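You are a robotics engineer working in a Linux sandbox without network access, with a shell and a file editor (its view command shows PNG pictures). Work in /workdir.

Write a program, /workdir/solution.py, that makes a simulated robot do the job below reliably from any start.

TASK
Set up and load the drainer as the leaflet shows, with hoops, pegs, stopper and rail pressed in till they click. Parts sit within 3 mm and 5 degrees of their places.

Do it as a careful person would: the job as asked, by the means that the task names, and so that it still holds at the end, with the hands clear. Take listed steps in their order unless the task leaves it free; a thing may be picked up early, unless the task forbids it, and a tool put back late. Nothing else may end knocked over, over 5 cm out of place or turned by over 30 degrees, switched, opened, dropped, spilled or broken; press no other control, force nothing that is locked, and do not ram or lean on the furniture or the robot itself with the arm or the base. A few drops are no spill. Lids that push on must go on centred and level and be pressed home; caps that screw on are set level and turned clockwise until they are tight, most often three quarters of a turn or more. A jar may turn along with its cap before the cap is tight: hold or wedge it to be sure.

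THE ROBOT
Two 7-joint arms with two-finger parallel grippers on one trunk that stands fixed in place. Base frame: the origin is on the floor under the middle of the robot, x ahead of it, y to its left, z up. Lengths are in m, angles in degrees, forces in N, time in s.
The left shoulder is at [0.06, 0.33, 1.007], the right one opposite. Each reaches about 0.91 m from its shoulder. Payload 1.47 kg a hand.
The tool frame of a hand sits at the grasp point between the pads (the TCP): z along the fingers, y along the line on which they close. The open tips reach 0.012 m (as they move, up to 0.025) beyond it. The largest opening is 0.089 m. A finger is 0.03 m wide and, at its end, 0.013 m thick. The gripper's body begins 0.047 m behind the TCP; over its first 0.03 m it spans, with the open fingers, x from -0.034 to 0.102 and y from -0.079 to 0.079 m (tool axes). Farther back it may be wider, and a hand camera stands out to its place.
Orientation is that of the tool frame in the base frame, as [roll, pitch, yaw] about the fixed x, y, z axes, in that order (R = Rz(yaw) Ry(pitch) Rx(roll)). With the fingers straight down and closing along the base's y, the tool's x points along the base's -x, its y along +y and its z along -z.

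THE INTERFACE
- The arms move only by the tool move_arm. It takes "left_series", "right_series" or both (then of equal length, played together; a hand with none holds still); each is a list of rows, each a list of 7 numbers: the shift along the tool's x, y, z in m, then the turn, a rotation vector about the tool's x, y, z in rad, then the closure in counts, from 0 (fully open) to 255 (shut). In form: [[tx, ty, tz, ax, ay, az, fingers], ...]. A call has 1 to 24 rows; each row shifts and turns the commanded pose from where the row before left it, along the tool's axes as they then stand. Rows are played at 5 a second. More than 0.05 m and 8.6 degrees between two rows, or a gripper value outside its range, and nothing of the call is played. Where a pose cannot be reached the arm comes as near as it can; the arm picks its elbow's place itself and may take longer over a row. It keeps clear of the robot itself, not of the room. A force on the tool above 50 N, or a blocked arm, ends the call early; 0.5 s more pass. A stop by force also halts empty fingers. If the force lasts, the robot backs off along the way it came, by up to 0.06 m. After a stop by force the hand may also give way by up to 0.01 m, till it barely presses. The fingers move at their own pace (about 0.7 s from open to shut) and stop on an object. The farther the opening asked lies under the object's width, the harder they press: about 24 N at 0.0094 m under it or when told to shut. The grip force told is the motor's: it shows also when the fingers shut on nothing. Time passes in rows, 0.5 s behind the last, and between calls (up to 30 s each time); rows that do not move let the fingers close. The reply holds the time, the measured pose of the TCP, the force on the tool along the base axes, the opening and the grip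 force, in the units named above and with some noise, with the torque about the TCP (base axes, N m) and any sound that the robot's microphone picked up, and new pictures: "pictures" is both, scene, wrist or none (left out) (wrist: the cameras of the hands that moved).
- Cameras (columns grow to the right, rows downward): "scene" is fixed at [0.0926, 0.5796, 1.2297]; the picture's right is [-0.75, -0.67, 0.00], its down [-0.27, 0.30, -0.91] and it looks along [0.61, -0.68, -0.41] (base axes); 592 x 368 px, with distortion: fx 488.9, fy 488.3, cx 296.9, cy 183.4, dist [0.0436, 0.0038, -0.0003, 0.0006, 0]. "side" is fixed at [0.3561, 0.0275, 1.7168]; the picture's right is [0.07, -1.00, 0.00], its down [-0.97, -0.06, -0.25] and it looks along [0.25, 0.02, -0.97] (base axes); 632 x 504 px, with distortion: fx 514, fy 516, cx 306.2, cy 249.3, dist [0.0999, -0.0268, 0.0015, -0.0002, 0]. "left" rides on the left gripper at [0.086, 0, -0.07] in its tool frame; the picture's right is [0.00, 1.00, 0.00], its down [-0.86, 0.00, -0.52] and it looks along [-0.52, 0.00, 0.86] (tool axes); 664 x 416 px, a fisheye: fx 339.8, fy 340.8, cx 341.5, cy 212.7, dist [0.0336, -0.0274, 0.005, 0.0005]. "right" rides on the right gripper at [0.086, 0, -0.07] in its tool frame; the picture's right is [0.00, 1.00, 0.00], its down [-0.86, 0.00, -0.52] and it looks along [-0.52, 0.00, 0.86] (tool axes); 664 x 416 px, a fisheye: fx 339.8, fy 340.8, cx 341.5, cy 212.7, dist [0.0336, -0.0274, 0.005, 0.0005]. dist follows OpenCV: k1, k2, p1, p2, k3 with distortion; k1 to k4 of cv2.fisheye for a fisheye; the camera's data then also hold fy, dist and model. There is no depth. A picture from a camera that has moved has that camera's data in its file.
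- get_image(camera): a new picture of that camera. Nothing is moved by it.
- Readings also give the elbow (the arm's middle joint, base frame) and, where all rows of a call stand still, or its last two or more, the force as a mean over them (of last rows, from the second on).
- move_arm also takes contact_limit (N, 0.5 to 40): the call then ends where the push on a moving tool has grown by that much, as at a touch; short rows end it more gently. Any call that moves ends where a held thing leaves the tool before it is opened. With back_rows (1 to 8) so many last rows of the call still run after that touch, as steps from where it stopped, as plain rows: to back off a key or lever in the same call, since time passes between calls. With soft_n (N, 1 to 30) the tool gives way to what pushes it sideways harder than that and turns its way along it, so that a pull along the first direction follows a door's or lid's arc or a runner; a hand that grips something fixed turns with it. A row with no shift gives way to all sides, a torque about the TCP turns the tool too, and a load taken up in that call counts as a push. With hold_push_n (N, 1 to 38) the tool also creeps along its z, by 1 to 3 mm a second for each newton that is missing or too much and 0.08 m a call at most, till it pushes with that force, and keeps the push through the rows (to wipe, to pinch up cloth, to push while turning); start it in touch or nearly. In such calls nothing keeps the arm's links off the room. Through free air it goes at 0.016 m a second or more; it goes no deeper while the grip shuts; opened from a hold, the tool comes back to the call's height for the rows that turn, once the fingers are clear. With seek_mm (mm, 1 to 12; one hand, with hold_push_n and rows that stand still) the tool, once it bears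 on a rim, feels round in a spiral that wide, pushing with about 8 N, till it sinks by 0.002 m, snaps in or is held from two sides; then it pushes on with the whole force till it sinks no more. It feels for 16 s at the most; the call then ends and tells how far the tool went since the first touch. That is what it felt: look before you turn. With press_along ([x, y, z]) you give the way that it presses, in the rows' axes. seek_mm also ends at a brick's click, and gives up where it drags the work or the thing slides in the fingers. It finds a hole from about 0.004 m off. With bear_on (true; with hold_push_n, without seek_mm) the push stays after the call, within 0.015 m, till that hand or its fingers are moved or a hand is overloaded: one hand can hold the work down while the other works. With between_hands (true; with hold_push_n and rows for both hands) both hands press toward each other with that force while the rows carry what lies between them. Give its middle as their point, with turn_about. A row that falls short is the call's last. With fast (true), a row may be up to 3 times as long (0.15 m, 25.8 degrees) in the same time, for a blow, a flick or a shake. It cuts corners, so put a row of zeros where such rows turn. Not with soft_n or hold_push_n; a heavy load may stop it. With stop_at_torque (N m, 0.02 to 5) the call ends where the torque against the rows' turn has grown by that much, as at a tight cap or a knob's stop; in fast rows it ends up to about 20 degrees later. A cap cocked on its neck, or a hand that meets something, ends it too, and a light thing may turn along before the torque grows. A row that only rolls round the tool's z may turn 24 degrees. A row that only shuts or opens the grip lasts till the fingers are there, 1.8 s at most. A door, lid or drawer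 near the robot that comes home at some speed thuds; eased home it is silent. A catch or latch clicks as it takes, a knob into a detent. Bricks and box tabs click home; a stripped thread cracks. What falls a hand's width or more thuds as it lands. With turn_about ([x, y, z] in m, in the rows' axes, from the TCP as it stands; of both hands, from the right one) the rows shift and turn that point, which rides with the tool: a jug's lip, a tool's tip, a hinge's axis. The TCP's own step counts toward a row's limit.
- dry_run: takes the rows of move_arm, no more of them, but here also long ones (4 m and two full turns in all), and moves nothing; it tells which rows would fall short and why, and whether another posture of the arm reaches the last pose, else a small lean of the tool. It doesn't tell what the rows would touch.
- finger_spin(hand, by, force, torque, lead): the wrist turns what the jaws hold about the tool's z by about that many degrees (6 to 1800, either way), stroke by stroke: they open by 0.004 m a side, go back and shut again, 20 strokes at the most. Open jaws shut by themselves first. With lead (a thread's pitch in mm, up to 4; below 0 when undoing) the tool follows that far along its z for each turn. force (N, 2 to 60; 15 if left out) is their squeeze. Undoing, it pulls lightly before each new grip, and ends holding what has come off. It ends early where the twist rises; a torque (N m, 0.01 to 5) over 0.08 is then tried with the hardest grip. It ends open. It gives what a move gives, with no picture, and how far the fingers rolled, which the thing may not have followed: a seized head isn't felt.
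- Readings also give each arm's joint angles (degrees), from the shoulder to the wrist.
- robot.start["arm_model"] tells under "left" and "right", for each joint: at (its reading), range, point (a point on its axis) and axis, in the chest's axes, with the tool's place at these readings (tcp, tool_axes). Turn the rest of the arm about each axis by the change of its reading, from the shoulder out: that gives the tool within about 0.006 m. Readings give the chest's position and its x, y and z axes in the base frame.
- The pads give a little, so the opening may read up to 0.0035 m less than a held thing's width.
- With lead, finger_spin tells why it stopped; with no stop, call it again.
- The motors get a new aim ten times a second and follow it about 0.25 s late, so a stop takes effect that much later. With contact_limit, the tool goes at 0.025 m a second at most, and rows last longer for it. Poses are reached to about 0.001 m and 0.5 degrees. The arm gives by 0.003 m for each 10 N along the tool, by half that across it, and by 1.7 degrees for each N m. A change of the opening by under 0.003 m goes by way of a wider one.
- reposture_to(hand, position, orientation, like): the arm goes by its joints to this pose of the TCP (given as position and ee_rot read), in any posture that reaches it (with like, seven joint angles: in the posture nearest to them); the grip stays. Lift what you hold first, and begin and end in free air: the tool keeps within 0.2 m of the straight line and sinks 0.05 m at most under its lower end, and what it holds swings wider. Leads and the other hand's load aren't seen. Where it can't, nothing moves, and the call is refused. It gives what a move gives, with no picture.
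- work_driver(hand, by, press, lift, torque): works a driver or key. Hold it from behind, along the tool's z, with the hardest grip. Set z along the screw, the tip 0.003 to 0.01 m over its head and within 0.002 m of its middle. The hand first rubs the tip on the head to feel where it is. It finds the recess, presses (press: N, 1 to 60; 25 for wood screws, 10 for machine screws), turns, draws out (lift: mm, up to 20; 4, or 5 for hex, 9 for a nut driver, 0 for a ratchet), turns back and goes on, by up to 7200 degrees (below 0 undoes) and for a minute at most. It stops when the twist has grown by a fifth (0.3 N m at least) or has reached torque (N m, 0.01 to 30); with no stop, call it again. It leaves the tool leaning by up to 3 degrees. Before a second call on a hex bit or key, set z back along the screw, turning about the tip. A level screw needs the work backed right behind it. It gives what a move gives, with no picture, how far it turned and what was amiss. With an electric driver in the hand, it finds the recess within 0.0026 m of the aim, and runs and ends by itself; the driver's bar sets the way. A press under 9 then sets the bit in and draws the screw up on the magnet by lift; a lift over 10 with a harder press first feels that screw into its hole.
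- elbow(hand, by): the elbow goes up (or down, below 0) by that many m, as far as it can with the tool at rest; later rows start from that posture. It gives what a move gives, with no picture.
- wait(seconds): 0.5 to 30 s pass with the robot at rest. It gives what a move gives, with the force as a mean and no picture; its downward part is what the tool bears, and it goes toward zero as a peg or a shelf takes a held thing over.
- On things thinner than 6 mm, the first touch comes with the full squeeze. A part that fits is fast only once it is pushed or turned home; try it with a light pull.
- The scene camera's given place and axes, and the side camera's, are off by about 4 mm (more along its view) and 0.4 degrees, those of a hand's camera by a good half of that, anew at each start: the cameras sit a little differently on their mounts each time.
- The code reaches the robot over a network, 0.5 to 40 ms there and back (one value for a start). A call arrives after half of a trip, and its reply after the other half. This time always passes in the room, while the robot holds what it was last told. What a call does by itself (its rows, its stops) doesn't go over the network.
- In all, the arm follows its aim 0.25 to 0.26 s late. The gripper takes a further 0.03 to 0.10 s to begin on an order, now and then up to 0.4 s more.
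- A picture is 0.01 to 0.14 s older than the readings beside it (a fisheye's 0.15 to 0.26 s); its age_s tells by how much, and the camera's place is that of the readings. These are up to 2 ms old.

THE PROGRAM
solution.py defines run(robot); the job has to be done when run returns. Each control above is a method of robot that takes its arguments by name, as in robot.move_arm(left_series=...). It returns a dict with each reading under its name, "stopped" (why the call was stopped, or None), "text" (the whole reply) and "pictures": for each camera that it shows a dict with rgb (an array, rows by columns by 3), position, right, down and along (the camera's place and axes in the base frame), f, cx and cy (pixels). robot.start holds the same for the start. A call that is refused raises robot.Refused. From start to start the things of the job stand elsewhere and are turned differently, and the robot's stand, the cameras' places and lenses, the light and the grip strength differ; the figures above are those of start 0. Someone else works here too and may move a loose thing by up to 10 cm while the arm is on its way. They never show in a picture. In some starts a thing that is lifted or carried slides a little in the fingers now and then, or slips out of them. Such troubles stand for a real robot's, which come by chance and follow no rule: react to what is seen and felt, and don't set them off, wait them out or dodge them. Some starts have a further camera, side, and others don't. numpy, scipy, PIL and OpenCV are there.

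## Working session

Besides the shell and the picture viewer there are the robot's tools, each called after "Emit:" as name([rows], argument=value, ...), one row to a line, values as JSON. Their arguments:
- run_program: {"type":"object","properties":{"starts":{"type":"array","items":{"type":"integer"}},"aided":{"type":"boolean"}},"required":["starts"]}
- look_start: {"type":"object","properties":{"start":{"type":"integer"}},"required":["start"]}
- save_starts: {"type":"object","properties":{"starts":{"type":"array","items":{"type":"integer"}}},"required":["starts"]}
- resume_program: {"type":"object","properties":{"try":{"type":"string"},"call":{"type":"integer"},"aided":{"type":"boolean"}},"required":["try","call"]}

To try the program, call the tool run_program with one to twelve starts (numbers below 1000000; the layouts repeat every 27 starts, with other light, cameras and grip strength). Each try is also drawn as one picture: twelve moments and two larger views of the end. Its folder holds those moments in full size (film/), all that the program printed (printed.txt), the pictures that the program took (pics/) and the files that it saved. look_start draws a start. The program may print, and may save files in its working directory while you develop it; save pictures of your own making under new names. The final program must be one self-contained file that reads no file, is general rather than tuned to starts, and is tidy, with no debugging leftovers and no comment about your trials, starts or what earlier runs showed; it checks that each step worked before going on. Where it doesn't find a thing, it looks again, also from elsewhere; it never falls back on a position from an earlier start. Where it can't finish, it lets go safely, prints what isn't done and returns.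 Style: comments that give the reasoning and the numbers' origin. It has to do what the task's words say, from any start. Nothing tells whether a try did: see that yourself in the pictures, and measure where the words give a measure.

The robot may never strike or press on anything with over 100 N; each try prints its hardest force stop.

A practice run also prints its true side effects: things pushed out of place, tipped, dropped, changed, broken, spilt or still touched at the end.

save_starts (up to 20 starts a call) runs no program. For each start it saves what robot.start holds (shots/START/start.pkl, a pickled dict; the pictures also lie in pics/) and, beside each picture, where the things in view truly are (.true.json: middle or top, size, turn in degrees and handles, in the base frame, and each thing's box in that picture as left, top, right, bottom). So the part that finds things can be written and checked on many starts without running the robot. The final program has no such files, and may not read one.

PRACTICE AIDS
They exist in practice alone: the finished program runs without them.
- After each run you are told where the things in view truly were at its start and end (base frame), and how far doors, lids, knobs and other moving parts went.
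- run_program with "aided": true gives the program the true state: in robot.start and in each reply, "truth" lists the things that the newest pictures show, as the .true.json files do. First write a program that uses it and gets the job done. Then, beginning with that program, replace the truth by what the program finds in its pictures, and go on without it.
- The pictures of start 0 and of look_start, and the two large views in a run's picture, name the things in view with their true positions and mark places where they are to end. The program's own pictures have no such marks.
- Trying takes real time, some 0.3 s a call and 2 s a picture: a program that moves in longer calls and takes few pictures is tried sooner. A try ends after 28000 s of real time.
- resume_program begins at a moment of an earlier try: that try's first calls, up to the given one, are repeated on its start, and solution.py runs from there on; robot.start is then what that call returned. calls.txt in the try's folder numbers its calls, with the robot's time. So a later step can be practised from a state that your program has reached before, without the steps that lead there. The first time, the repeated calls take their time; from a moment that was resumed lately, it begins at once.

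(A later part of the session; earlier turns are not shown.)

```bash
cd /workdir && tail -c +28001 src/6_job*; cat dbg.py; cat sim.py; cat rep.py; cat dev.py
```

```text
ind is not step.kind):
            return self.lay_down(arm, self.free_places(arm.load, 3))
        if pile:
            return self.take_away(pile[-1])
        arm = arm or self.pick_up(step)
        if not arm:
            return
        thing, (goal, axes) = arm.load, self.goal_of(step)
        self.carry(arm, goal @ step.kind.twins, axes @ step.entry[0])
        lookers = self.set_down(arm, step)
        views = self.look(*lookers)
        if thing in self.shaken or self.shaken and not step.clicks:
            raise Trouble("a part came unclicked as the fingers opened")
        self.check(thing, step, views)

    def turn_round(self, thing, step):
        """No single grip serves both ends: lay the thing down so that one does."""
        goal, axes = self.goal_of(step)
        places, lies, extra = self.free_places(thing, 2), thing.pose, []
        for thing.pose in places:
            onward = self.plan(thing, goal @ step.kind.twins, axes @ step.entry[0])
            extra.append(onward.cost if onward else np.inf)
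        thing.pose, extra = lies, np.array(extra)
        good = extra < extra.min(initial=np.inf) + 2
        self.move_aside(thing, places[good], extra[good])

    def move_aside(self, thing, places, extra=0.0):
        grip = len(places) and self.plan(thing, places, self.lift_for(thing), extra)
        if not grip:
            raise Trouble(f"no grip on the {thing.kind.name} is within reach")
        self.fetch(thing, grip)
        self.lay_down(grip.arm, places)

    def lift_for(self, thing):
        """How far above the board a carry ends; a saucer must clear its 65 mm rack."""
        return (0.085 if thing.kind is SAUCERS else 0.025) * EZ

    def lay_down(self, arm, places):
        """Put the held thing on the board, in the easiest of the places."""
        thing, lift = arm.load, self.lift_for(arm.load)
        place = self.carry(arm, places, lift)
        self.find_in_hand(arm, self.look(*self.watch(arm)))
        final = thing.twin_of(place) @ inverse(arm.hold)
        arm.steady(shifted(final, lift - 0.012 * EZ), np.eye(3) / (0.6 * MM, 0.6 * MM, 2 * MM))
        arm.feel(shifted(final, 6 * MM * EZ)) or arm.play(line(arm.aim, shifted(final, -0.01 * EZ), 1.5 * MM), contact_limit=2.5)
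        arm.let_go(arm.width + SPARE_TO_LEAVE)
        self.leave(arm)

    def recover(self, patience):
        """Find what a hand has lost, and lay down what it has held through more troubles than patience."""
        for arm in self.arms:
            thing = arm.load
            if thing and arm.has_lost_it():
                arm.let_go(arm.width)
                arm.play(line(arm.aim, shifted(arm.aim, 0.05 * EZ)))
                self.find_again(thing, arm.taken_from)
            elif thing and arm.troubles > patience:
                self.lay_down(arm, self.free_places(thing, 3))

    def next_step(self):
        """The first step whose part is not, or no longer, in its place."""
        for step in self.steps:
            if step.part in self.shaken or step.part not in self.holders:
                step.part = None
        return next((step for step in self.steps if not step.part), None)

    def work(self):
        self.survey()
        for _ in range(6 * len(self.steps)):
            step = self.next_step()
            if not step or step.failures > 7:
                return
            try:
                self.recover(1)
                self.do(step)
            except Trouble as trouble:
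                print(f"{step.kind.name}: {trouble}")
                step.failures += 1
                for arm in self.arms:
                    arm.troubles += 1

    def finish(self):
        self.recover(-1)
        for arm in self.arms:
            self.park(arm)


def run(robot):
    job = Job(robot)
    for stage in (job.work, job.finish):
        try:
            stage()
        except Trouble as trouble:
            print(trouble)
    undone = [step.kind.name for step in job.steps if not step.part]
    print("Not done: " + ", ".join(undone) if undone else "The drainer is set up and loaded.")


# ======== development harness (not part of the final program)
import pickle, time, traceback, os
np.set_printoptions(precision=2, suppress=True, linewidth=220)
LOG = open('log.txt', 'w', buffering=1)
def log(*a): print(*a, file=LOG)
KINDS = {k.name: k for k in (TRAY, PARTS_BOARD, SURROUNDINGS, HOOPS, PEGS, STOPPERS, RAILS, CUPS, DIVIDERS, SAUCERS, GLASSES)}
TRUE = {'drainer base': 'base', 'saucer hoop': 'hoop', 'orange peg': 'peg', 'black drain stopper': 'stopper', 'steel rail': 'rail',
        'hooked cutlery cup': 'cup', 'cup divider': 'divider', 'saucer': 'saucer', 'amber tea glass': 'glass'}
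class Enough(Exception): pass
class Spy:
    def __init__(s, robot):
        s.r, s.start, s.Refused, s.n, s.t, s.truth, s.last = robot, robot.start, robot.Refused, 0, 0, None, None
    def __getattr__(s, name):
        def call(**kw):
            s.n += 1
            if s.t > LIMIT: raise Enough()
            try: r = getattr(s.r, name)(**kw)
            except s.Refused as e:
                log('  #%d %s REFUSED %s' % (s.n, name, e)); raise
            s.t = r.get('time_s', s.t); s.last = r
            if r.get('pictures'): s.truth = r.get('truth')
            h = kw.get('hand') or ('left' if 'left_series' in kw else 'right')
            opt = {k: (np.round(v, 2).tolist()) for k, v in kw.items() if k in ('contact_limit', 'hold_push_n', 'seek_mm', 'soft_n')}
            e = ''
            if name == 'move_arm' and not r['stopped']:
                rows = np.array(kw[h + '_series']); A = functools.reduce(np.matmul, pose(spin(rows[:, 3:6]), rows[:, :3]), JOB[0].arms[h == 'right'].aim)
                e = 'e%s' % ((r[h + '_position'] - A[:3, 3]) * 1e3).round(1)
            stop = r['stopped'] or ''
            if 'changed by as much' in stop: stop = 'TOUCH' + stop.split()[3]
            log('  #%d t%.0f %s n%d %s p%s %s F%s w%.1f %s %s' % (s.n, s.t, h[0] + ('' if name == 'move_arm' else ' ' + name), len(kw.get(h + '_series', ())), ' '.join(k[0] + str(v) for k, v in opt.items()), (np.array(r[h + '_position']) * 1e3).round(1), e,
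                np.array(r[h + '_contact_force']).round().astype(int), r[h + '_gripper_width'] * 1e3, stop[:110], ' '.join(l for l in r['text'].splitlines() if l.startswith(('heard', 'note', 'seek')))))
            return r
        return call
def err(job, thing):
    T = [t for t in (job.robot.truth or []) if TRUE.get(t['name']) == thing.kind.name]
    if not T: return ''
    t = min(T, key=lambda t: np.linalg.norm(thing.middle - t['centre']))
    return 'err%s tilt %.1f/%s' % (((thing.middle - t['centre']) * 1e3).round(1), angle_between(thing.pose[:3, 2], EZ), t.get('tilt', 0))
def state(job):
    ix = lambda t: job.things.index(t) if t in job.things else None
    return dict(n=job.robot.n, things=[(t.kind.name, t.pose) for t in job.things], room=[t.pose for t in job.room],
                holders=[(ix(a), ix(b)) for a, b in job.holders.items()], parts=[ix(s.part) for s in job.steps], fast=[ix(t) for t in job.fast], shaken=[ix(t) for t in job.shaken],
                arms=[dict(mount=a.mount, closure=a.closure, load=ix(a.load), hold=a.hold, gripped=getattr(a, 'gripped', 0), pose=a.pose, aim=a.aim, joints=a.joints, width=a.width) for a in job.arms])
def restore(job, S):
    job.things = [Thing(KINDS[k], p) for k, p in S['things']]; job.room = [Thing(SURROUNDINGS, p) for p in S['room']]
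    get = lambda i: None if i is None else job.things[i]
    job.board = (job.all_of(PARTS_BOARD) or [None])[0]; job.holders = {get(a): get(b) for a, b in S['holders'] if a is not None and b is not None}
    for s, i in zip(job.steps, S['parts']): s.part = get(i)
    job.fast = {get(i) for i in S.get('fast', [i for i in S['parts'] if i is not None and get(i).kind in CLICKING])}; job.shaken = {get(i) for i in S.get('shaken', [])}
    for a, d in zip(job.arms, S['arms']): a.__dict__.update(d); a.load = get(d['load'])
def wrap(cls, name, before=None, after=None):
    old = getattr(cls, name)
    def new(s, *a, **k):
        if before: before(s, *a)
        t0 = time.process_time(); r = old(s, *a, **k)
        if after: after(s, r, time.process_time() - t0, *a)
        return r
    setattr(cls, name, new)
def _look(job, views, dt, *arms):
    pickle.dump(dict(state=state(job), truth=job.robot.truth, views=[(v.arm.side, cv2.imencode('.png', job.robot.last['pictures'][v.arm.side]['rgb'])[1]) for v in views]),
                open('look%03d.pkl' % job.robot.n, 'wb'))
wrap(Mover, 'look', after=_look)
def _conf(job, r, dt, thing, views, guesses):
    if views and job.robot.n > 0 and thing in job.things:
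        F = traces([thing], views, job.things)
        log('      %s %s match %.2f tint %.2f n%s moved %s %.1fdeg %s cpu %.1f' % ('fit' if r else 'NOFIT', thing.kind.name, match(F), tint(thing, views, job.things), [round(f.weight.sum()) for f in F], ((thing.middle - apply(guesses[0][0], thing.shape.middle)) * 1e3).round(1), apart(guesses[0][0], thing.pose)[1], err(job, thing), dt))
wrap(Finder, 'confirm', after=_conf)
_fit = fit
def fit(doubts, views, scene, window=10, arms=()):
    first = {t: t.middle for t in doubts}; R = {t: t.pose for t in doubts}; found = _fit(doubts, views, scene, window, arms)
    if arms:
        for t in doubts: log('      fit %s w%d match %.2f n%s moved %s %.1fdeg %s' % (t.kind.name, window, match(found), [round(f.weight.sum()) for f in found], ((t.middle - first[t]) * 1e3).round(1), apart(R[t], t.pose)[1], err(JOB[0], t)))
    return found
VERBOSE, JOB = [True], [None]
def quiet(*a): VERBOSE[0] = False
def loud(job, r, dt, *a):
    VERBOSE[0] = True
    if isinstance(r, list):
        for t in r: log('   found', t.kind.name, (t.middle * 1e3).round(1), err(job, t), 'cpu %.1f' % dt)
        if not r: log('   no', a[0].name, 'cpu %.1f' % dt)
def _admit(job, r, dt, cands, views, count):
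    log('   admit', cands[0][1].kind.name if cands else '', np.sort([m for m, t in cands])[::-1][:5], *['%s %s' % ((t.middle * 1e3).round(1), err(job, t)) for t in r])
wrap(Finder, 'admit', after=_admit)
def _do(job, step):
    pickle.dump(state(job), open('state%03d.pkl' % job.robot.n, 'wb')); log('== step', job.steps.index(step), step.kind.name, 'call', job.robot.n, 't%.0f' % job.robot.t)
wrap(Job, 'do', _do)
wrap(Job, 'fetch', lambda job, thing, g: log('   fetch %s %s cost %.1f w%.0f+%.0f z%s x%s' % (thing.kind.name, g.arm.side, g.cost, g.width * 1e3, g.spare * 1e3, (thing.pose @ inverse(g.hold))[:3, 2], (thing.pose @ inverse(g.hold))[:3, 0])))
wrap(Job, 'lower', after=lambda job, r, dt, arm, step, *a: log('   lower', r, 'left %.1f' % (job.height_left(arm, step) * 1e3)))
wrap(Job, 'watch', after=lambda job, r, dt, arm, *a: log('   watch', len(r), (r[-1].pose @ r[-1].mount)[:3, 3] - arm.load.middle, 'cpu %.1f' % dt))
wrap(Mover, 'suspects', after=lambda job, r, dt: log('   suspects', [(t.kind.name, (t.middle * 1e3).round()) for t in r]))
wrap(Mover, 'plan', after=lambda job, r, dt, t, *a: dt > 4 and log('   plan', t.kind.name, r and round(r.cost, 1), 'cpu %.0f' % dt))
wrap(Job, 'press', after=lambda job, r, dt, *a: log('   press', r))
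_print = print
def print(*a, **k):
    _print(*a, **k)
    if 'file' not in k: _print('>>', *a, file=LOG)
_run = run
_init = Job.__init__
def _new_init(job, robot):
    JOB[0] = job
    if RESUME:
        now = robot.start; robot.start = pickle.load(open(RESUME[0] + '/start.pkl', 'rb')); _init(job, robot)
        S = pickle.load(open(RESUME[0] + '/state%03d.pkl' % RESUME[1], 'rb')); restore(job, S); robot.n = S['n']
        for a, d in zip(job.arms, S['arms']): a.read(now); a.aim = d.get('aim', a.pose)
        job.survey = lambda: None
    else: _init(job, robot)
    only = ONLY
    if PER: only = PER[min(PER, key=lambda k: np.abs(np.array(k) - robot.start['left_position']).sum())]
    if only: job.steps[:] = [job.steps[i] for i in only]
    pickle.dump(robot.start, open('start.pkl', 'wb'))
Job.__init__ = _new_init
def run(robot):
    try: _run(Spy(robot))
    except Enough: log('ENOUGH')
    except Exception:
        log(traceback.format_exc()); raise
    log('cpu %.0f' % time.process_time())
"""Kinematic stand-in for the robot: checks that plans exist and how long they take."""
from dev import *
import json
np.set_printoptions(precision=2,suppress=True,linewidth=200)
def layout(s):
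    T=[]
    for f in glob.glob(f'/workdir/shots/{s}/pics/*.true.json'):
        d=json.load(open(f)); T+=d if isinstance(d,list) else d['things']
    S=true_things(T)
    if not any(t.kind is PARTS_BOARD for t in S):
        y=[t for t in S if t.kind is RAILS][0].c[1]+0.185; b=Thing(PARTS_BOARD,at(0.656,y,0.752)@about(EZ,-90)); S.append(b)
    b=[t for t in S if t.kind is PARTS_BOARD][0]; b.pose=at(*b.pose[:2,3],0.752)@about(EZ,-90)
    return S
class Fake:
    class Refused(Exception): pass
    def __init__(s,n):
        s.start=pickle.load(open(f'/workdir/shots/{n}/start.pkl','rb')); s.k={h:Arm(s,h,lambda r:0) for h in('left','right')}; s.t=0; s.rep=0; s.job=None; s.worst=1
        for a in s.k.values(): a.pose=a.forward(a.joints)[0]
    def reply(s,stop=None,text=''):
        r=dict(stopped=stop,text=text,pictures=s.start['pictures'])
        for h,a in s.k.items():
            r[h+'_position']=a.pose[:3,3]; r[h+'_ee_rot']=Rotation.from_matrix(a.pose[:3,:3]).as_euler('xyz',degrees=True); r[h+'_joint angles']=np.degrees(a.joints); r[h+'_gripper_width']=a.width
        return r
    def move_arm(s,pictures=None,contact_limit=None,**kw):
        text=''; stop=None
        for h,a in s.k.items():
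            rows=kw.get(h+'_series')
            if rows is None: continue
            assert len(rows)<=24
            for r in rows:
                assert np.linalg.norm(r[:3])<=0.05 and np.degrees(np.linalg.norm(r[3:6]))<=8.6,r
                if contact_limit==13: text='heard: snap'; break
                if contact_limit in(2.5,2) and s.left(h)<0.0005: stop='touch'; break
                a.pose=a.pose@pose(spin(r[3:6]),r[:3]); a.joints,ok=a.solve(a.pose,a.joints,5); s.t+=0.2
                if not ok or (a.joints<a.limits[:,0]).any() or (a.joints>a.limits[:,1]).any(): print('   !! short',h,np.degrees(a.joints).round(),a.pose[:3,3],a.pose[:3,2],[f.name for f in __import__('traceback').extract_stack()][3:-2])
                s.z=getattr(s,'z',0)+r[2]
                A=s.job.arms[h=='right']
                if A.load: A.load.pose=a.pose@A.hold
                s.worst=min(s.worst,a.distance_to(s.k['left' if h=='right' else 'right'],a.joints))
            a.width=s.w if r[6]==255 else 0.0888-0.000349*r[6]
        s.t+=0.5
        return s.reply(stop,text)
    def left(s,h): A=s.job.arms[h=='right']; return s.job.height_left(A,s.job.cur)
    def reposture_to(s,hand,position,orientation,like):
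        a=s.k[hand]; a.pose=pose(Rotation.from_euler('xyz',orientation,degrees=True).as_matrix(),position); a.joints,ok=a.solve(a.pose,np.radians(like),20); s.t+=5; s.rep+=1
        if not ok or np.isinf(a.strain(a.joints)): print('   !! reposture',np.degrees(a.joints),ok)
        return s.reply()
class SJ(Job):
    def calibrate(s,a,b):
        s.things=layout(s.n); s.board=s.all_of(PARTS_BOARD)[0]; s.room=[Thing(SURROUNDINGS,s.board.pose)]; return True
    def candidates(s,*a): return []
    def confirm(s,*a): return True
    def audit(s,*a): pass
    def lower(s,arm,step,aside): s.cur=step; return Job.lower(s,arm,step,aside)
    def fetch(s,thing,grip):
        s.robot.w=grip.width; Job.fetch(s,thing,grip); a=grip.arm
        s.note='%s %s cost %.1f w%.0f+%.0f tool z%s x%s q%s'%(thing.kind.name,a.side,grip.cost,grip.width*1e3,grip.spare*1e3,a.pose[:3,2],a.pose[:3,0],np.degrees(a.joints).round().astype(int))
    def find_in_hand(s,*a): pass
    def measure(s,arm,step,lookers):
        o=lookers[-1]; ray=(o.pose@o.mount)[:3,3]-arm.load.middle
        if V: print('  ',s.note,'-> z',arm.pose[:3,2],'x',arm.pose[:3,0],np.degrees(arm.joints).round().astype(int),'obs',len(lookers),ray,'%.2f'%abs(unit(ray)@arm.pose[:3,1]),'t%.0f'%s.robot.t,'rep',s.robot.rep)
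        s.costs.append(s.note.split()[0][:3]+s.note.split()[1][0].upper()+s.note.split()[3]+('' if len(lookers)==2 else '!'))
    def check(s,thing,step,views): step.part=thing; thing.pose=s.holder_of(step).pose@step.place
if __name__=='__main__':
    V=len(sys.argv)==2
    for n in map(int,sys.argv[1:]):
        t0=time.time(); r=Fake(n); j=SJ(r); r.job=j; j.n=n; j.costs=[]
        try: j.work(); j.finish()
        except Trouble as e: print('TROUBLE',e)
        print(n,'done',sum(bool(s.part) for s in j.steps),'t %.0f rep %d cpu %.0f arms %.3f'%(r.t,r.rep,time.time()-t0,r.worst),*j.costs,flush=True)
from dev import *
np.set_printoptions(precision=2,suppress=True,linewidth=220)
KINDS = {k.name: k for k in (TRAY, PARTS_BOARD, SURROUNDINGS, HOOPS, PEGS, STOPPERS, RAILS, CUPS, DIVIDERS, SAUCERS, GLASSES)}
_d=open('/workdir/dbg.py').read(); exec(_d[_d.index('def restore'):_d.index('def wrap')])
class R0:
    class Refused(Exception): pass
def load(run,n,job=None):
    run=glob.glob('/workdir/runs/'+run+'*')[0] if not os.path.isdir('/workdir/runs/'+run) else '/workdir/runs/'+run
    if job is None:
        r=R0(); r.start=pickle.load(open(run+'/start.pkl','rb')); job=Job(r)
    f=run+'/look%03d.pkl'%n
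    if not os.path.exists(f):
        restore(job,pickle.load(open(run+'/state%03d.pkl'%n,'rb'))); return job,[],None
    d=pickle.load(open(f,'rb')); restore(job,d['state'])
    V=[]
    for side,png in d['views']:
        rgb=cv2.imdecode(png,1); v=View(rgb,job.arms[side=='right'],job.hands()); v.rgb=rgb; V.append(v)
    return job,V,d['truth']
def looks(run): return sorted(int(f.split('look')[-1][:-4]) for f in glob.glob('/workdir/runs/'+run+'/look*.pkl'))
def overlay(view,found,k=2,gain=1.0,crop=None):
    im=cv2.resize(np.clip(view.rgb*gain,0,255).astype(np.uint8),None,fx=k,fy=k,interpolation=cv2.INTER_CUBIC)
    for t in found:
        if t.view is not view: continue
        for p,a in zip(t.pixels,t.agreement()):
            q=np.round((p+0.5)*k-0.5).astype(int); cv2.circle(im,tuple(q),1 if k>=2 else 0,(0,255,0) if a>0.5 else (255,0,255),-1)
    if crop is not None:
        c=np.clip(view.project(crop[0]).astype(int),crop[1],(664-crop[1],416-crop[1])); im=im[(c[1]-crop[1])*k:(c[1]+crop[1])*k,(c[0]-crop[1])*k:(c[0]+crop[1])*k]
    return im
def truly(thing,truth):
    T=[t for t in true_things(truth or []) if t.kind is thing.kind]
    return min(T,key=lambda t:np.linalg.norm(t.middle-thing.middle)) if T else None
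if __name__=='__main__':
    ims=[]
    for a in sys.argv[2:]:
        j,V,tr=load(sys.argv[1],int(a))
        F=traces([t for t in j.things if t is not j.board],V,j.things)
        ims+=[overlay(v,F,1 if len(sys.argv)>4 else 2) for v in V]
    save('a.png',tile(ims,3 if len(sys.argv)>4 else 2))
def views_of(run,ns,last=None):
    job,_,_=load(run,last or ns[-1]); mounts=[a.mount for a in job.arms]; V=[]
    for n in ns:
        _,v,tr=load(run,n,job); V+=v
    load(run,last or ns[-1],job)
    return job,V
def survey_of(run):
    L=looks(run); job,V=views_of(run,L[:8],L[8]); return job,V
import sys,glob,pickle,time,types,os
import numpy as np, cv2
def build(extra=''):
    src=''.join(open(f).read() for f in sorted(glob.glob('/workdir/src/[0-9]_*.py')))
    return src+extra
exec(compile(build(),'sol','exec'))
def save(name,rgb): cv2.imwrite('/workdir/v/'+name,np.ascontiguousarray(np.clip(rgb,0,255).astype(np.uint8)[...,::-1]))
class FArm:
    def __init__(s,n): s.name=n; s.mount=np.eye(4)
class FThing:
    def __init__(s,name,shape,pose_): s.name,s.shape,s.pose=name,shape,pose_
    @property
    def middle(s): return apply(s.pose,s.shape.middle)
SH={'drainer base':BASE,'brown parts board':BOARD,'saucer hoop':HOOP,'orange peg':PEG,'black drain stopper':STOPPER,'steel rail':RAIL,'hooked cutlery cup':CUP,'cup divider':DIVIDER,'saucer':SAUCER,'amber tea glass':GLASS}
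KD={n:[k for k in (TRAY,PARTS_BOARD,HOOPS,PEGS,STOPPERS,RAILS,CUPS,DIVIDERS,SAUCERS,GLASSES) if k.shape is sh][0] for n,sh in SH.items()}
def true_pose(t):
    sh=SH[t['name']]; tilt=t.get('tilt',0); T=about(EZ,t['yaw'])
    if t['name']=='cup divider': T=T@about(EX,tilt)
    elif t['name']=='saucer': T=T@about(EY,tilt)
    T=shifted(T,np.array(t['centre'])-apply(T,sh.middle))
    return T
def true_things(tr):
    out=[]
    for t in tr:
        if t['name'] in SH and not any(o.name==t['name'] and np.linalg.norm(o.c-t['centre'])<0.01 for o in out):
            o=Thing(KD[t['name']],true_pose(t)); o.name=t['name']; o.c=np.array(t['centre']); o.t=t; out.append(o)
    return out
def load_survey(f):
    d=pickle.load(open(f,'rb')); arms={h:FArm(h) for h in('left','right')}
    V=[]
    for i,v in enumerate(d['views']):
        a=arms[v['hand']]; a.pose=pose(v['R'],v['p']); c=v['pic']
        if i<2: a.mount=inverse(a.pose)@pose(spin(spin_of(np.column_stack([c[k] for k in('right','down','along')]))),c['position'])
        V.append(View(c,a,[(hand_shape(round(v['w']*1000)),a.pose)]))
    return d,arms,V
def overlay(view,found,k=2,gain=1.0):
    im=cv2.resize(np.clip(view.lens['rgb']*gain,0,255).astype(np.uint8),None,fx=k,fy=k,interpolation=cv2.INTER_CUBIC)
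    for t in found:
        if t.view is not view: continue
        for p,a in zip(t.pixels,t.agreement()):
            q=np.round((p+0.5)*k-0.5).astype(int); cv2.circle(im,tuple(q),0 if k<4 else 1,(0,255,0) if a>0.5 else (255,0,255),-1)
    return im
def tile(ims,cols):
    h=max(i.shape[0] for i in ims); w=max(i.shape[1] for i in ims); rows=-(-len(ims)//cols); out=np.zeros((rows*h,cols*w,3),np.uint8)
    for n,i in enumerate(ims): out[n//cols*h:n//cols*h+i.shape[0],n%cols*w:n%cols*w+i.shape[1]]=i
    return out

def edge_stats(data,shape,round_=False):
    """data: list of traces of that shape. Displacement of each edge line, in the part's frame (mm)."""
    from collections import defaultdict
    G=defaultdict(list)
    for t in data:
        k=np.argmax(t.strength*np.exp(-0.5*(t.offsets/1.5)**2),1); i=np.arange(len(k)); o=t.offsets[i,k]; w=(t.strength*np.exp(-0.5*(t.offsets/2.0)**2))[i,k]
        sl=t.slope@t.T[:3,:3]*MM
        for c,oo,ww,s_,tw in zip(t.chosen,o,w,sl,t.weight):
            p=shape.points[c]*1000; a=shape.along[c]
            if round_:
                r=np.hypot(*p[:2]); key=('side',round(p[2]/20)*20) if shape.smooth[c] else ('r%.1f'%r if 0 else 'r%d'%round(r),'z%.1f'%p[2]); J=[s_[:2]@p[:2]/r,s_[2]]
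            else:
                ax=np.argmax(np.abs(a))
                if abs(a[ax])<0.999: continue
                oth=[j for j in range(3) if j!=ax]; key=tuple('%s%.1f'%('xyz'[j],p[j]) for j in oth); J=s_[oth]
            G[key].append((*J,oo,ww,tw))
    for key in sorted(G,key=str):
        A=np.array(G[key]); w=A[:,3]*A[:,4]
        if A[:,4].sum()<15: continue
        H=(A[:,:2].T*w)@A[:,:2]+np.eye(2)*0.02*w.sum(); x=np.linalg.solve(H,(A[:,:2].T*w)@A[:,2])
        print('   ',key,'n %d seen %.2f'%(A[:,4].sum(),w.sum()/A[:,4].sum()),x.round(2),'sd',np.sqrt(np.diag(np.linalg.inv(H))*w.sum()).round(1))
```

```bash
cd /workdir && cat x6.py; ls runs | tail -20; ls
```

```text
def truth_of(job,*names):
    return [(t['name'][-5:],np.round(np.array(t['centre'])*1e3).astype(int).tolist(),t.get('tilt')) for t in (job.robot.truth or []) if t['name'] in names]
def FT(job,arm,axes,n=4):
    arm.command(np.zeros((n,6))); r=job.robot.last; s=arm.side
    return 'F%s T%s'%((np.array(r[s+'_contact_force'])@axes).round(1),(np.array(r[s+'_torque'])@axes).round(2))
def left_pick(job,step):
    L,R=job.arms; thing=job.all_of(step.kind)[0]; goal,axes=job.goal_of(step)
    for k in range(4):
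        job.arms=[L]; job.other=lambda a:R if a is L else L
        grip=job.plan(thing,goal@step.kind.twins,axes@step.entry[0]); job.arms=[L,R]
        try:
            if grip and grip.cost<4+k: job.fetch(thing,grip); return job.carry(L,goal@step.kind.twins,axes@step.entry[0])
            job.move_aside(thing,np.array([job.board.pose@at(0.17,-0.03,0)@about(EZ,h)@step.kind.stances[0] for h in (0,-15,15)]))
        except Trouble as e: log('>>',e)
def foot_tool(job):
    seat,axes=job.goal_of(job.steps[0])
    return seat@at(6*MM,0,15.7*MM)@about(EY,25)@DOWN@at(x=7*MM,z=-tip_reach(0))
def foot(job,R,rail):
    tool=foot_tool(job); axes=job.goal_of(job.steps[0])[1]; near=tool@at(z=-0.008)
    d=-(np.cos(np.radians(20))*EZ+np.sin(np.radians(20))*axes[:,0])
    for k in range(5):
        R.feel(near); R.steady(near,np.eye(3)/MM)
        R.play(line(R.aim,shifted(R.aim,0.03*d),2.5*MM),contact_limit=18)
        R.move(line(R.aim,R.aim@at(z=-0.010),0.004))
        if rail in job.fast: break
    log('## foot',k+1,rail in job.fast)
    if rail not in job.fast: raise Enough()

def hang(job,L,step,gap,limit):
    goal,axes=job.goal_of(step); final=L.load.twin_of(goal)@inverse(L.hold); G=axes/(0.35*MM,1*MM,1.2*MM)
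    off=lambda:((L.pose-final)[:3,3]@axes*1e3).round(1)
    rail=job.steps[0].part; stage='ok'
    for o in step.entry[1:]@axes.T: L.feel(shifted(final,o+2*MM*EZ))
    L.steady(shifted(final,16*MM*EZ),G); o0=off()
    if rail not in job.fast: stage='ENTER'
    opt=dict(contact_limit=3) if limit else {}
    L.play(shifted(L.aim,-(o0[2]-gap-0.25)*MM*EZ)[None],**opt); o1=off()
    if stage=='ok' and rail not in job.fast: stage='DESCENT'
    for k in range(3):
        if off()[2]-0.25>gap+0.5: L.play(shifted(L.aim,-(off()[2]-gap-0.25)*MM*EZ)[None])
    o2=off()
    if stage=='ok' and rail not in job.fast: stage='STEP'
    L.let_go(L.width+SPARE_TO_LEAVE)
    if stage=='ok' and rail not in job.fast: stage='RELEASE'
    log('## cup',gap,limit,stage,o0,o1,o2)
    return final
def work(job):
    job.survey(); L,R=job.arms
    while not job.steps[0].part:
        try: job.recover(1); job.do(job.steps[0])
        except Trouble as e: log('>>',e)
    step=job.steps[1]; rail=job.steps[0].part
    goal,axes=job.goal_of(step); X=axes[:,0]
    tool=foot_tool(job); P,S=R.postures(tool); close=shifted(tool@at(z=-0.015),0.02*X+0.01*EZ); out=shifted(close,0.13*X+0.08*EZ)
    def reset(final,h):
        if rail in job.fast: return
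        up=shifted(final,h*EZ); away=shifted(final,(h+0.02)*EZ-0.14*X)
        L.move(np.concatenate([line(L.aim,up,0.015),line(up,away)])); R.move(line(R.aim,close))
        foot(job,R,rail); R.move(line(R.aim,out))
    if job.board.pose[1,3]>0.07:
        left_pick(job,step); cup=L.load
        job.travel(R,out,P[np.argmin(S)]); R.jaws(0)
        for n in range(200):
            job.measure(L,step,[L,R]); hold=L.hold
            final=hang(job,L,step,(0.3,0.8,1.5)[n%3],n%2)
            if rail not in job.fast:
                L.jaws(0.075); L.move(line(L.aim,shifted(final,-7*MM*X),0.004))
            else: L.feel(final)
            L.jaws(0); L.take(cup,hold)
            L.move(line(L.aim,shifted(final,2*MM*EZ),0.004)); L.move(line(L.aim,shifted(final,0.02*EZ),0.006))
            reset(final,0.04); L.move(line(L.aim,shifted(final,step.entry[0]@axes.T)))
    arm=None
    while not arm:
        try: arm=job.pick_up(step)
        except Trouble as e: log('>>',e)
    cup=arm.load; job.carry(arm,goal[None],axes@step.entry[0]); job.measure(arm,step,job.watch(arm)); hang(job,arm,step,0.5,1); job.leave(arm)
    job.holders[cup]=rail; step.part=cup
    if rail not in job.fast: job.reseat(job.steps[0])
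    step=job.steps[2]; left_pick(job,step); div=L.load
    for n in range(200):
        job.measure(L,step,job.watch(L,job.goal_of(step)[1][:,1]) if n==0 else [L,R]); hold=L.hold; w=L.width
        if n==0: seen=R.pose,R.joints
        goal,A=job.goal_of(step); final=div.twin_of(goal)@inverse(hold); Z=A[:,2]
        off=lambda:((L.pose-final)[:3,3]@A*1e3).round(1)
        mode=('drop','light','firm')[n%3]; stage='ok'
        L.feel(shifted(final,87*MM*Z)); L.steady(shifted(final,81*MM*Z),A/(0.6*MM,0.3*MM,1.2*MM)); o0=off()
        hit=L.play(shifted(L.aim,-13*MM*Z)[None],contact_limit=2); o1=off()
        if rail not in job.fast: stage='ENTRY'
        if hit and o1[2]>72: stage='MISS'
        else:
            if mode=='light': L.gripped-=0.003; L.jaws(w-0.0015); log('## light',w,L.width,job.robot.last['left_grasp_force'])
            if mode!='drop':
                hit=L.play(line(L.aim,shifted(L.aim,-(o1[2]-(12 if mode=='light' else 3))*MM*Z),0.03),contact_limit=2)
                if stage=='ok' and rail not in job.fast: stage='DESCENT'
            o2=off(); L.let_go(w+SPARE_TO_LEAVE)
            if stage=='ok' and rail not in job.fast: stage='RELEASE'
        log('## div',mode,stage,hit,o0,o1,off(),'close',L.pose[:3,1].round(1))
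        if stage!='MISS':
            job.leave(L)
        else: L.move(line(L.aim,shifted(final,0.11*Z),0.01))
        if rail not in job.fast:
            L.move(line(L.aim,shifted(L.aim,0.03*EZ-0.14*X))); job.travel(R,close,P[np.argmin(S)]); R.jaws(0); foot(job,R,rail); R.move(line(R.aim,out)); job.travel(R,*seen)
            job.put(cup,job.goal_of(job.steps[1])[0]@at(z=0.085)@about(EY,-1.5)@at(z=-0.085))
        if stage!='MISS':
            L.move(line(L.aim,hover_over(final))); div.pose=job.goal_of(step)[0]
            V=job.look(L,R); job.still_there(cup,V); div.pose=div.twin_of(job.goal_of(step)[0]); log('##',truth_of(job,'cup divider','hooked cutlery cup'))
            final=div.pose@inverse(hold); Z=cup.pose[:3,2]
            L.feel(final@at(z=-0.02)); L.feel(final); L.jaws(0); L.take(div,hold)
            L.move(line(L.aim,shifted(final,0.105*Z),0.015))
            log('## pulled',rail in job.fast)
            if rail not in job.fast:
                L.move(line(L.aim,shifted(L.aim,0.01*EZ-0.14*X))); job.travel(R,close,P[np.argmin(S)]); R.jaws(0); foot(job,R,rail); R.move(line(R.aim,out)); job.travel(R,*seen)
                job.put(cup,job.goal_of(job.steps[1])[0]@at(z=0.085)@about(EY,-1.5)@at(z=-0.085))
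        L.move(line(L.aim,shifted(final,0.1*EZ)))
Job.work=work; Job.finish=lambda job:0
028_start5
029_start10
029_start14
029_start5
029_start7
030_start5
031_start10
031_start16
031_start2
031_start5
032_start5
033_start10
033_start14
033_start18
033_start37
034_start10
035_start10
035_start14
035_start17
035_start18
ba.py
camlib.py
dbg.py
dev.py
e1.py
e2.py
e3.py
e4.py
e5.py
e6.py
e7.py
e8.py
e9.py
ed.py
kin.py
lib0.py
meas.py
mk.py
mont.py
mounts.pkl
p1.py
p2.py
p3.py
p4.py
p5.py
p6.py
p7.py
pics
rep.py
runs
shots
sim.py
simall.txt
solution.py
src
src_bak_ctx
start0
t1.py
t10.py
t11.py
t12.py
t13.py
t14.py
t15.py
t16.py
t17.py
t18.py
t19.py
t2.py
t20.py
t21.py
t22.py
t23.py
t24.py
t25.py
t26.py
t27.py
t28.py
t29.py
t3.py
t4.py
t5.py
t6.py
t7.py
t8.py
t9.py
v
x1.py
x2.py
x3.py
x4.py
x5.py
x6.py
```

```bash
cd /workdir && grep -n "step\|saucer\|glass\|pop\|lower" runs/031_start2/log.txt | cut -c1-220 | tail -70; echo; grep -n "step\|saucer\|glass\|pop\|lower" runs/031_start16/log.txt | cut -c1-220 | tail -40
```

```text
27:   admit saucer [0.51 0.51 0.   0.   0.  ] [715.8 240.2 813.8] err[-0.2 -0.8  0.8] tilt 89.0/89 [715.5 305.8 813.4] err[-0.5 -0.2  0.4] tilt 89.6/89
28:   admit glass [0.61 0.6  0.   0.   0.  ] [570.6 234.9 788.4] err[-0.4 -0.1  0.4] tilt 0.7/180 [571.4 325.7 788. ] err[0.4 0.7 0. ] tilt 1.1/180
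35:== step 0 hoop call 24 t56
60:   lower True left 0.2
69:== step 1 hoop call 47 t131
94:   lower True left 0.7
103:== step 2 hoop call 70 t189
131:   lower True left 0.5
148:   lower True left 0.2
157:== step 3 peg call 109 t260
179:   lower True left 0.6
182:  #127 t306 l n2  p[730.9  37.7 820.1] e[-0.5  0.8  0. ] F[0 0 0] w21.7  heard: pop
187:== step 3 peg call 129 t308
197:  #137 t321 l n3  p[732.4  40.4 831.8] e[-0.1  1.5 -0.6] F[0 0 0] w14.2  heard: pop
208:   lower True left 1.2
217:== step 4 saucer call 147 t339
218:   fetch saucer left cost 0.1 w5+12 z[ 0.24  0.29 -0.93] x[0.97 0.   0.26]
222:      fit saucer match 0.88 tint 0.64 n[36] moved [ 0.8  0.4 -0. ] 0.4deg err[ 0.5 -0.4  0.7] tilt 89.4/89 cpu 0.2
233:      fit saucer match 0.80 tint 0.19 n[55, 22] moved [ 0.  -0.5  0.7] 0.8deg err[ 0.6 -0.2  0. ] tilt 89.2/89 cpu 1.8
239:   lower True left -0.4
244:      fit saucer match 0.83 tint 0.26 n[38, 21] moved [-1.9  2.1  0.2] 1.9deg err[-0.8  0.4  1.4] tilt 88.3/87 cpu 0.3
245:>> saucer: in place, 2.8 mm and 1.9 degrees off
246:== step 5 saucer call 166 t376
247:   fetch saucer left cost 0.1 w5+12 z[ 0.24  0.3  -0.92] x[0.97 0.01 0.26]
251:      fit saucer match 0.89 tint 0.61 n[36] moved [ 0.8 -0.  -0.1] 0.4deg err[ 0.3 -0.2  0.3] tilt 89.6/89 cpu 0.2
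262:      fit saucer match 0.78 tint 0.25 n[54, 33] moved [-0.4  0.8 -2.4] 1.0deg err[0.5 0.1 0.8] tilt 89.7/89 cpu 0.9
268:   lower True left 0.1
273:      fit saucer match 0.80 tint 0.40 n[38, 29] moved [-0.2  2.8 -4.4] 2.1deg err[ 0.8  1.1 -3.2] tilt 87.9/88 cpu 0.2
274:>> saucer: the saucer is 5.3 mm and 2 degrees off its place
275:== step 5 saucer call 185 t412
276:   fetch saucer right cost 0.7 w5+7 z[ 0.47  0.27 -0.84] x[0.87 0.02 0.49]
281:      fit saucer match 0.87 tint 0.32 n[31] moved [-0.3  0.3  0. ] 0.6deg err[ 0.5  1.4 -3.2] tilt 88.3/88 cpu 0.2
285:  #193 t430 r n2  p[668.9 108.3 887.9] e[0.7 0.2 0.3] F[1 0 0] w5.1  heard: pop
292:      fit saucer match 0.76 tint 0.18 n[53, 19] moved [-1.3 -1.2  2.9] 1.1deg err[-0.6  0.1 -0.2] tilt 89.3/89 cpu 1.6
303:   lower True left 0.8
306:>> saucer: the saucer has unclicked a part
307:== step 1 hoop call 208 t460
314:      fit saucer match 0.81 tint 0.16 n[53, 21] moved [ 0.4  0.1 -0.1] 0.6deg err[ 0.1 -0.  -0.3] tilt 90.3/90 cpu 0.5
322:== step 1 hoop call 220 t485
330:      fit saucer match 0.84 tint 0.37 n[31, 17] moved [ 0.9  0.1 -0.1] 0.4deg err[0.  0.5 1.3] tilt 88.0/87 cpu 0.2
331:   fetch saucer left cost 0.1 w5+12 z[ 0.25  0.27 -0.93] x[0.96 0.02 0.26]
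335:      fit saucer match 0.88 tint 0.42 n[41] moved [ 0.2  0.1 -0.1] 0.3deg err[0.2 0.6 1.2] tilt 88.0/87 cpu 0.3
341:  #234 t522 l n3  p[683.4 138.8 906.9] e[-0.3 -0.  -0.5] F[ 0  0 -2] w4.9  heard: pop
350:      fit saucer match 0.83 tint 0.24 n[55, 20] moved [ 0.   0.2 -0. ] 0.3deg err[ 0.1 -0.5  0.2] tilt 90.0/89 cpu 0.5
356:== step 1 hoop call 245 t551
379:   lower True left 0.1
392:   lower True left 0.1
405:   lower True left 0.5
414:== step 2 hoop call 284 t630
424:  #292 t644 l n3  p[700.6  97.2 851.1] e[0.2 0.4 0.4] F[-1  0  0] w50.0  heard: pop

27:   admit saucer [0.49 0.45 0.   0.   0.  ] [715.8 255.4 813.6] err[-0.2 -0.6  0.6] tilt 89.3/89 [715.7 190.6 813.6] err[-0.3 -0.4  0.6] tilt 89.4/89
28:   admit glass [0.65 0.6  0.   0.   0.  ] [570.3 185.  788.3] err[-0.7  0.   0.3] tilt 0.5/180 [570.8 275.1 788.2] err[-0.2  0.1  0.2] tilt 0.2/180
35:== step 0 hoop call 24 t55
57:   lower True left 0.3
66:== step 1 hoop call 44 t126
91:   lower True left 1.2
100:== step 2 hoop call 67 t176
123:   lower True left 1.4
126:  #86 t221 l n2  p[702.4  47.8 846.3] e[1.2 1.3 0.7] F[0 1 1] w57.4  heard: pop
131:== step 2 hoop call 88 t223
153:   lower True left -0.1
162:== step 3 peg call 108 t255
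186:   lower True left 1.7
195:== step 4 saucer call 130 t304
196:   fetch saucer left cost 0.1 w5+12 z[ 0.24  0.29 -0.93] x[ 0.97 -0.01  0.25]
200:      fit saucer match 0.86 tint 0.57 n[35] moved [0.7 0.1 0. ] 0.5deg err[ 0.4 -0.3  0.6] tilt 89.7/89 cpu 0.2
211:      fit saucer match 0.82 tint 0.19 n[56, 13] moved [ 0.1  0.9 -0.2] 0.6deg err[ 0.1 -0.5  0.5] tilt 90.6/90 cpu 0.5
217:   lower True left -0.8
222:      fit saucer match 0.82 tint 0.25 n[39, 20] moved [-0.1  1.3  0.1] 2.0deg err[ 0.  -0.3  1.4] tilt 88.0/87 cpu 0.2
223:>> saucer: in place, 1.3 mm and 2.0 degrees off
224:== step 5 saucer call 149 t340
225:   fetch saucer left cost 0.2 w5+12 z[ 0.24  0.29 -0.93] x[0.97 0.   0.26]
229:      fit saucer match 0.86 tint 0.51 n[36] moved [ 0.7  0.4 -0. ] 0.3deg err[ 0.5 -0.2  0.6] tilt 89.6/89 cpu 0.2
239:      fit saucer match 0.77 tint 0.22 n[55, 14] moved [ 0.1  0.2 -0.2] 0.4deg err[ 0.5 -0.1  0.2] tilt 89.7/89 cpu 1.6
245:   lower True left -1.2
250:      fit saucer match 0.83 tint 0.23 n[39, 23] moved [-0.9  1.2  2.1] 1.0deg err[-0.8 -0.4  3.4] tilt 89.1/88 cpu 0.2
251:>> saucer: in place, 2.6 mm and 1.0 degrees off
252:== step 6 glass call 167 t378
253:   fetch glass right cost 0.1 w49+12 z[ 0.17  0.3  -0.94] x[0.47 0.81 0.35]
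259:      fit glass match 0.84 tint 0.89 n[17] moved [ 1.2  0.9 -0.5] 0.2deg err[ 0.6  0.9 -0.2] tilt 0.4/180 cpu 0.2
275:      fit glass match 0.64 tint 0.62 n[34, 12] moved [0.  0.  0.8] 0.0deg err[-0.1 -0.1 -0.4] tilt 0.2/180 cpu 1.1
280:   lower True left -0.7
285:      fit glass match 0.79 tint 0.82 n[17, 12] moved [ 0.4  0.8 -1. ] 0.7deg err[ 0.6  0.9 -0.4] tilt 0.7/180 cpu 0.3
286:>> glass: in place, 1.3 mm and 0.7 degrees off
```

```bash
cd /workdir && for s in 10 14 17 18; do echo == $s; grep -n "##\|pop\|snap\|>>" runs/035_start$s/log.txt | cut -c1-200 | tail -32; done
```

```text
== 10
60:  #43 t115 r n12 c13 p[712.4 -22.2 879. ]  F[-2 -1  0] w4.9 TOUCH7 heard: snap
67:>> rail: in place, 1.3 mm and 0.2 degrees off
94:>> the cup has shifted
123:## cup 0.3 0 ok [-0.2  0.  16.5] [-0.6  0.1  1.3] [0.4 0.2 1.1]
139:## cup 0.8 1 ok [ 0.2 -0.2 16.4] [ 0.1 -0.8 12.3] [ 0.5 -0.1  0.8]
156:## cup 1.5 0 ok [ 0.1  0.2 15.6] [-0.7 -0.1  2.3] [-0.7  0.2  1.1]
173:## cup 0.3 1 ok [ 0.2 -0.3 16.3] [-0.3  0.2 12. ] [-0.3 -0.2  0.2]
189:## cup 0.8 0 ok [ 0.1 -0.4 15.9] [ 0.6 -0.2  1.6] [ 0.5 -0.1  0.8]
205:  #158 t274 l n1 c3 p[716.   -0.1 888.5]  F[0 0 0] w56.9 TOUCH1 heard: snap
207:  #159 t274 l n1  p[714.7  -0.8 879.5] e[-1.3 -0.7  1. ] F[ 0 -1 -1] w56.9  heard: pop
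211:## cup 1.5 1 STEP [ 0.1  0.4 15. ] [-0.3  0.6 11.7] [0.7 0.4 1.6]
239:## foot 5 False
== 14
71:  #50 t127 r n12 c13 p[712.4 -21.6 878.5]  F[-1 -2  1] w4.7 TOUCH6 heard: snap
78:>> rail: in place, 1.2 mm and 0.7 degrees off
129:  #96 t201 l n1  p[712.6  -0.5 875.4] e[ 0.3  0.2 -0.1] F[-1  0  2] w57.2  heard: pop
132:## cup 0.3 0 DESCENT [-0.2  0.6 15.8] [-0.2  0.3  0.7] [-0.2  0.3  0.7]
160:## foot 5 False
== 17
57:  #40 t115 r n12 c13 p[714.2 -71.7 878.8]  F[-1  0 -1] w4.5 TOUCH7 heard: snap
64:>> rail: in place, 1.8 mm and 0.3 degrees off
90:## cup 0.5 1 ok [-0.1 -0.1 15.7] [0.  0.2 1.5] [-0.5  0.2 -0. ]
167:## div drop MISS True [-0.1  0.5 81. ] [-0.2  0.5 75.2] [-0.2  0.5 75.2] close [ 0. -1.  0.]
180:## light 0.0281 0.0281 3.2
183:## div light ok False [ 0.1  0.2 81.1] [-0.  -0.1 67.6] [ 1.1 -0.8 12.6] close [ 0. -1.  0.]
188:## [('y cup', [717, -51, 831], 2), ('vider', [717, -44, 841], 2)]
199:>> the left arm did not get where it was sent
200:>> Not done: divider
== 18
57:  #40 t113 r n12 c13 p[714.4 -72.  879.6]  F[-2 -2  0] w4.6 TOUCH6 heard: snap
64:>> rail: in place, 1.6 mm and 0.6 degrees off
90:## cup 0.5 1 ok [ 0.1 -0.  16.5] [-0.3 -0.5 -0.2] [-0.3 -0.5 -0.2]
142:## div drop ok False [ 0.1  0.2 80.9] [ 0.9 -0.1 68.2] [ 0.9 -0.1 68.2] close [ 0. -1.  0.]
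147:## [('y cup', [715, -51, 831], 2), ('vider', [714, -46, 841], 2)]
156:>> the left arm did not get where it was sent
157:>> Not done: divider
```

```bash
cd /workdir && for r in runs/02[6-9]_* runs/03*; do echo -n "$r: "; grep -o "heard: .*" $r/log.txt | sed 's/heard: //' | tr '\n' '|' | sed 's/snap/S/g; s/pop/p/g'; echo; done; sed -n 190,210p runs/035_start10/log.txt | cut -c1-200
```

```text
runs/026_start5: p|
runs/027_start5: 
runs/028_start5: 
runs/029_start10: S|S|S|S|S|
runs/029_start14: S|S|S|S|S|S|S|p|
runs/029_start5: S|S|S|S|S|S|S|p|
runs/029_start7: S|S|p|S|S|S|S|S|S|thud|p|
runs/030_start5: p|S|p|S|p|S|p|S|p|
runs/031_start10: S|p|S|p|S|p|
runs/031_start16: S|S|S|p|S|S|
runs/031_start2: S|S|S|S|p|p|S|p|p|S|S|p|
runs/031_start5: S|p|S|
runs/032_start5: S|p|S|
runs/033_start10: S|p|S|
runs/033_start14: S|p|S|
runs/033_start18: S|p|S|p|S|
runs/033_start37: S|p|S|
runs/034_start10: 
runs/035_start10: S|S|p|
runs/035_start14: S|p|
runs/035_start17: S|
runs/035_start18: S|
  #145 t260 l n1 c3.0 p[714.8  -0.9 876.4] e[-0.1 -0.5 -0.3] F[0 0 0] w64.5  
  #146 t262 l n2  p[714.7  -0.9 876.3] e[-0.2 -0.5 -0.4] F[0 0 0] w56.9  
  #147 t262 l n1  p[714.7  -0.7 878.2] e[-0.2 -0.3 -0.5] F[0 0 0] w56.9  
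  #148 t264 l n4  p[714.9  -0.5 896.4] e[-0.  -0.1 -0.3] F[0 1 0] w56.9  
  #149 t265 l n1  p[714.2  11.8 911.8] e[-0.7  0.2 -0.9] F[ 0  0 -1] w56.9  
  #150 t265 l n1  p[714.   11.9 911.6] e[-0.9  0.3 -1.1] F[ 0  0 -1] w56.9  
      fit cup match 0.67 tint 0.39 n[94] moved [-0.3 -0.  -0.1] 0.2deg err[-1.3  0.7  0.4] tilt 0.2/2 cpu 0.7
      fit base match 0.84 tint 0.89 n[149, 46] moved [-0.2 -0.2  0.2] 0.0deg err[-0.2 -0.1  0.7] tilt 0.0/0 cpu 0.2
  #151 t268 l n3 c3.0 p[714.3   2.  906.7] e[-1.1 -0.1 -1.1] F[ 0  1 -1] w56.9  
  #152 t269 l n3 c3.0 p[714.6   1.9 895.3] e[-0.8 -0.2 -0.5] F[ 0  0 -1] w56.9  
  #153 t269 l n1 c3.0 p[714.7  -0.6 894.1] e[-0.7 -0.2 -0.7] F[-1  0  0] w56.9  
  #154 t270 l n1 c3.0 p[715.2   0.6 892.8] e[-0.2  1.  -0. ] F[ 0  0 -1] w56.9  
  #155 t271 l n1 c3.0 p[715.6  -0.8 892.2] e[ 0.2 -0.4 -0.6] F[ 0  0 -2] w56.9  
  #156 t272 l n1 c3.0 p[716.4   0.  893.5] e[1.  0.4 0.7] F[0 0 0] w56.9  
  #157 t273 l n1 c3.0 p[715.8  -0.5 891.8] e[ 0.4 -0.1 -1. ] F[-1  0 -1] w56.9  
  #158 t274 l n1 c3 p[716.   -0.1 888.5]  F[0 0 0] w56.9 TOUCH1 heard: snap
   suspects [('rail', array([716., -22., 821.]))]
  #159 t274 l n1  p[714.7  -0.8 879.5] e[-1.3 -0.7  1. ] F[ 0 -1 -1] w56.9  heard: pop
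   suspects [('rail', array([716., -22., 821.]))]
  #160 t275 l n1  p[715.8  -1.1 878.4] e[-0.2 -1.   0.8] F[0 0 0] w56.9  
  #161 t276 l n2  p[715.8  -1.2 878.5] e[-0.2 -1.1  0.9] F[1 0 0] w64.7  
```

```bash
cd /workdir && cat runs/*/log.txt runs/*/printed.txt 2>/dev/null | grep -o "heard: .*" | cut -c1-60 | sort | uniq -c | sort -rn | head -20; ls runs/035_start10 | head -20; sed -n 155,162p runs/035_start10/calls.txt | cut -c1-300
```

```text
    107 heard: snap
     43 heard: pop
      5 heard: snap']
      1 heard: thud, thud
      1 heard: thud
      1 heard: snap', 'stopped in row 10 (right hand): it sank and b
      1 heard: snap', 'stopped in row 10 (left hand): it sank and be
      1 heard: pop', 'stops so far: 3', "stopped in row 5 (left hand
calls.txt
film
film.png
log.txt
look004.pkl
look006.pkl
look010.pkl
look012.pkl
look016.pkl
look018.pkl
look022.pkl
look024.pkl
look027.pkl
look035.pkl
look046.pkl
look049.pkl
look058.pkl
look066.pkl
look068.pkl
look080.pkl
155 271.1 s move_arm
156 271.8 s move_arm
157 272.6 s move_arm
158 273.7 s move_arm
159 274.4 s move_arm
160 275.2 s move_arm
161 276.3 s move_arm
162 277.5 s move_arm
```

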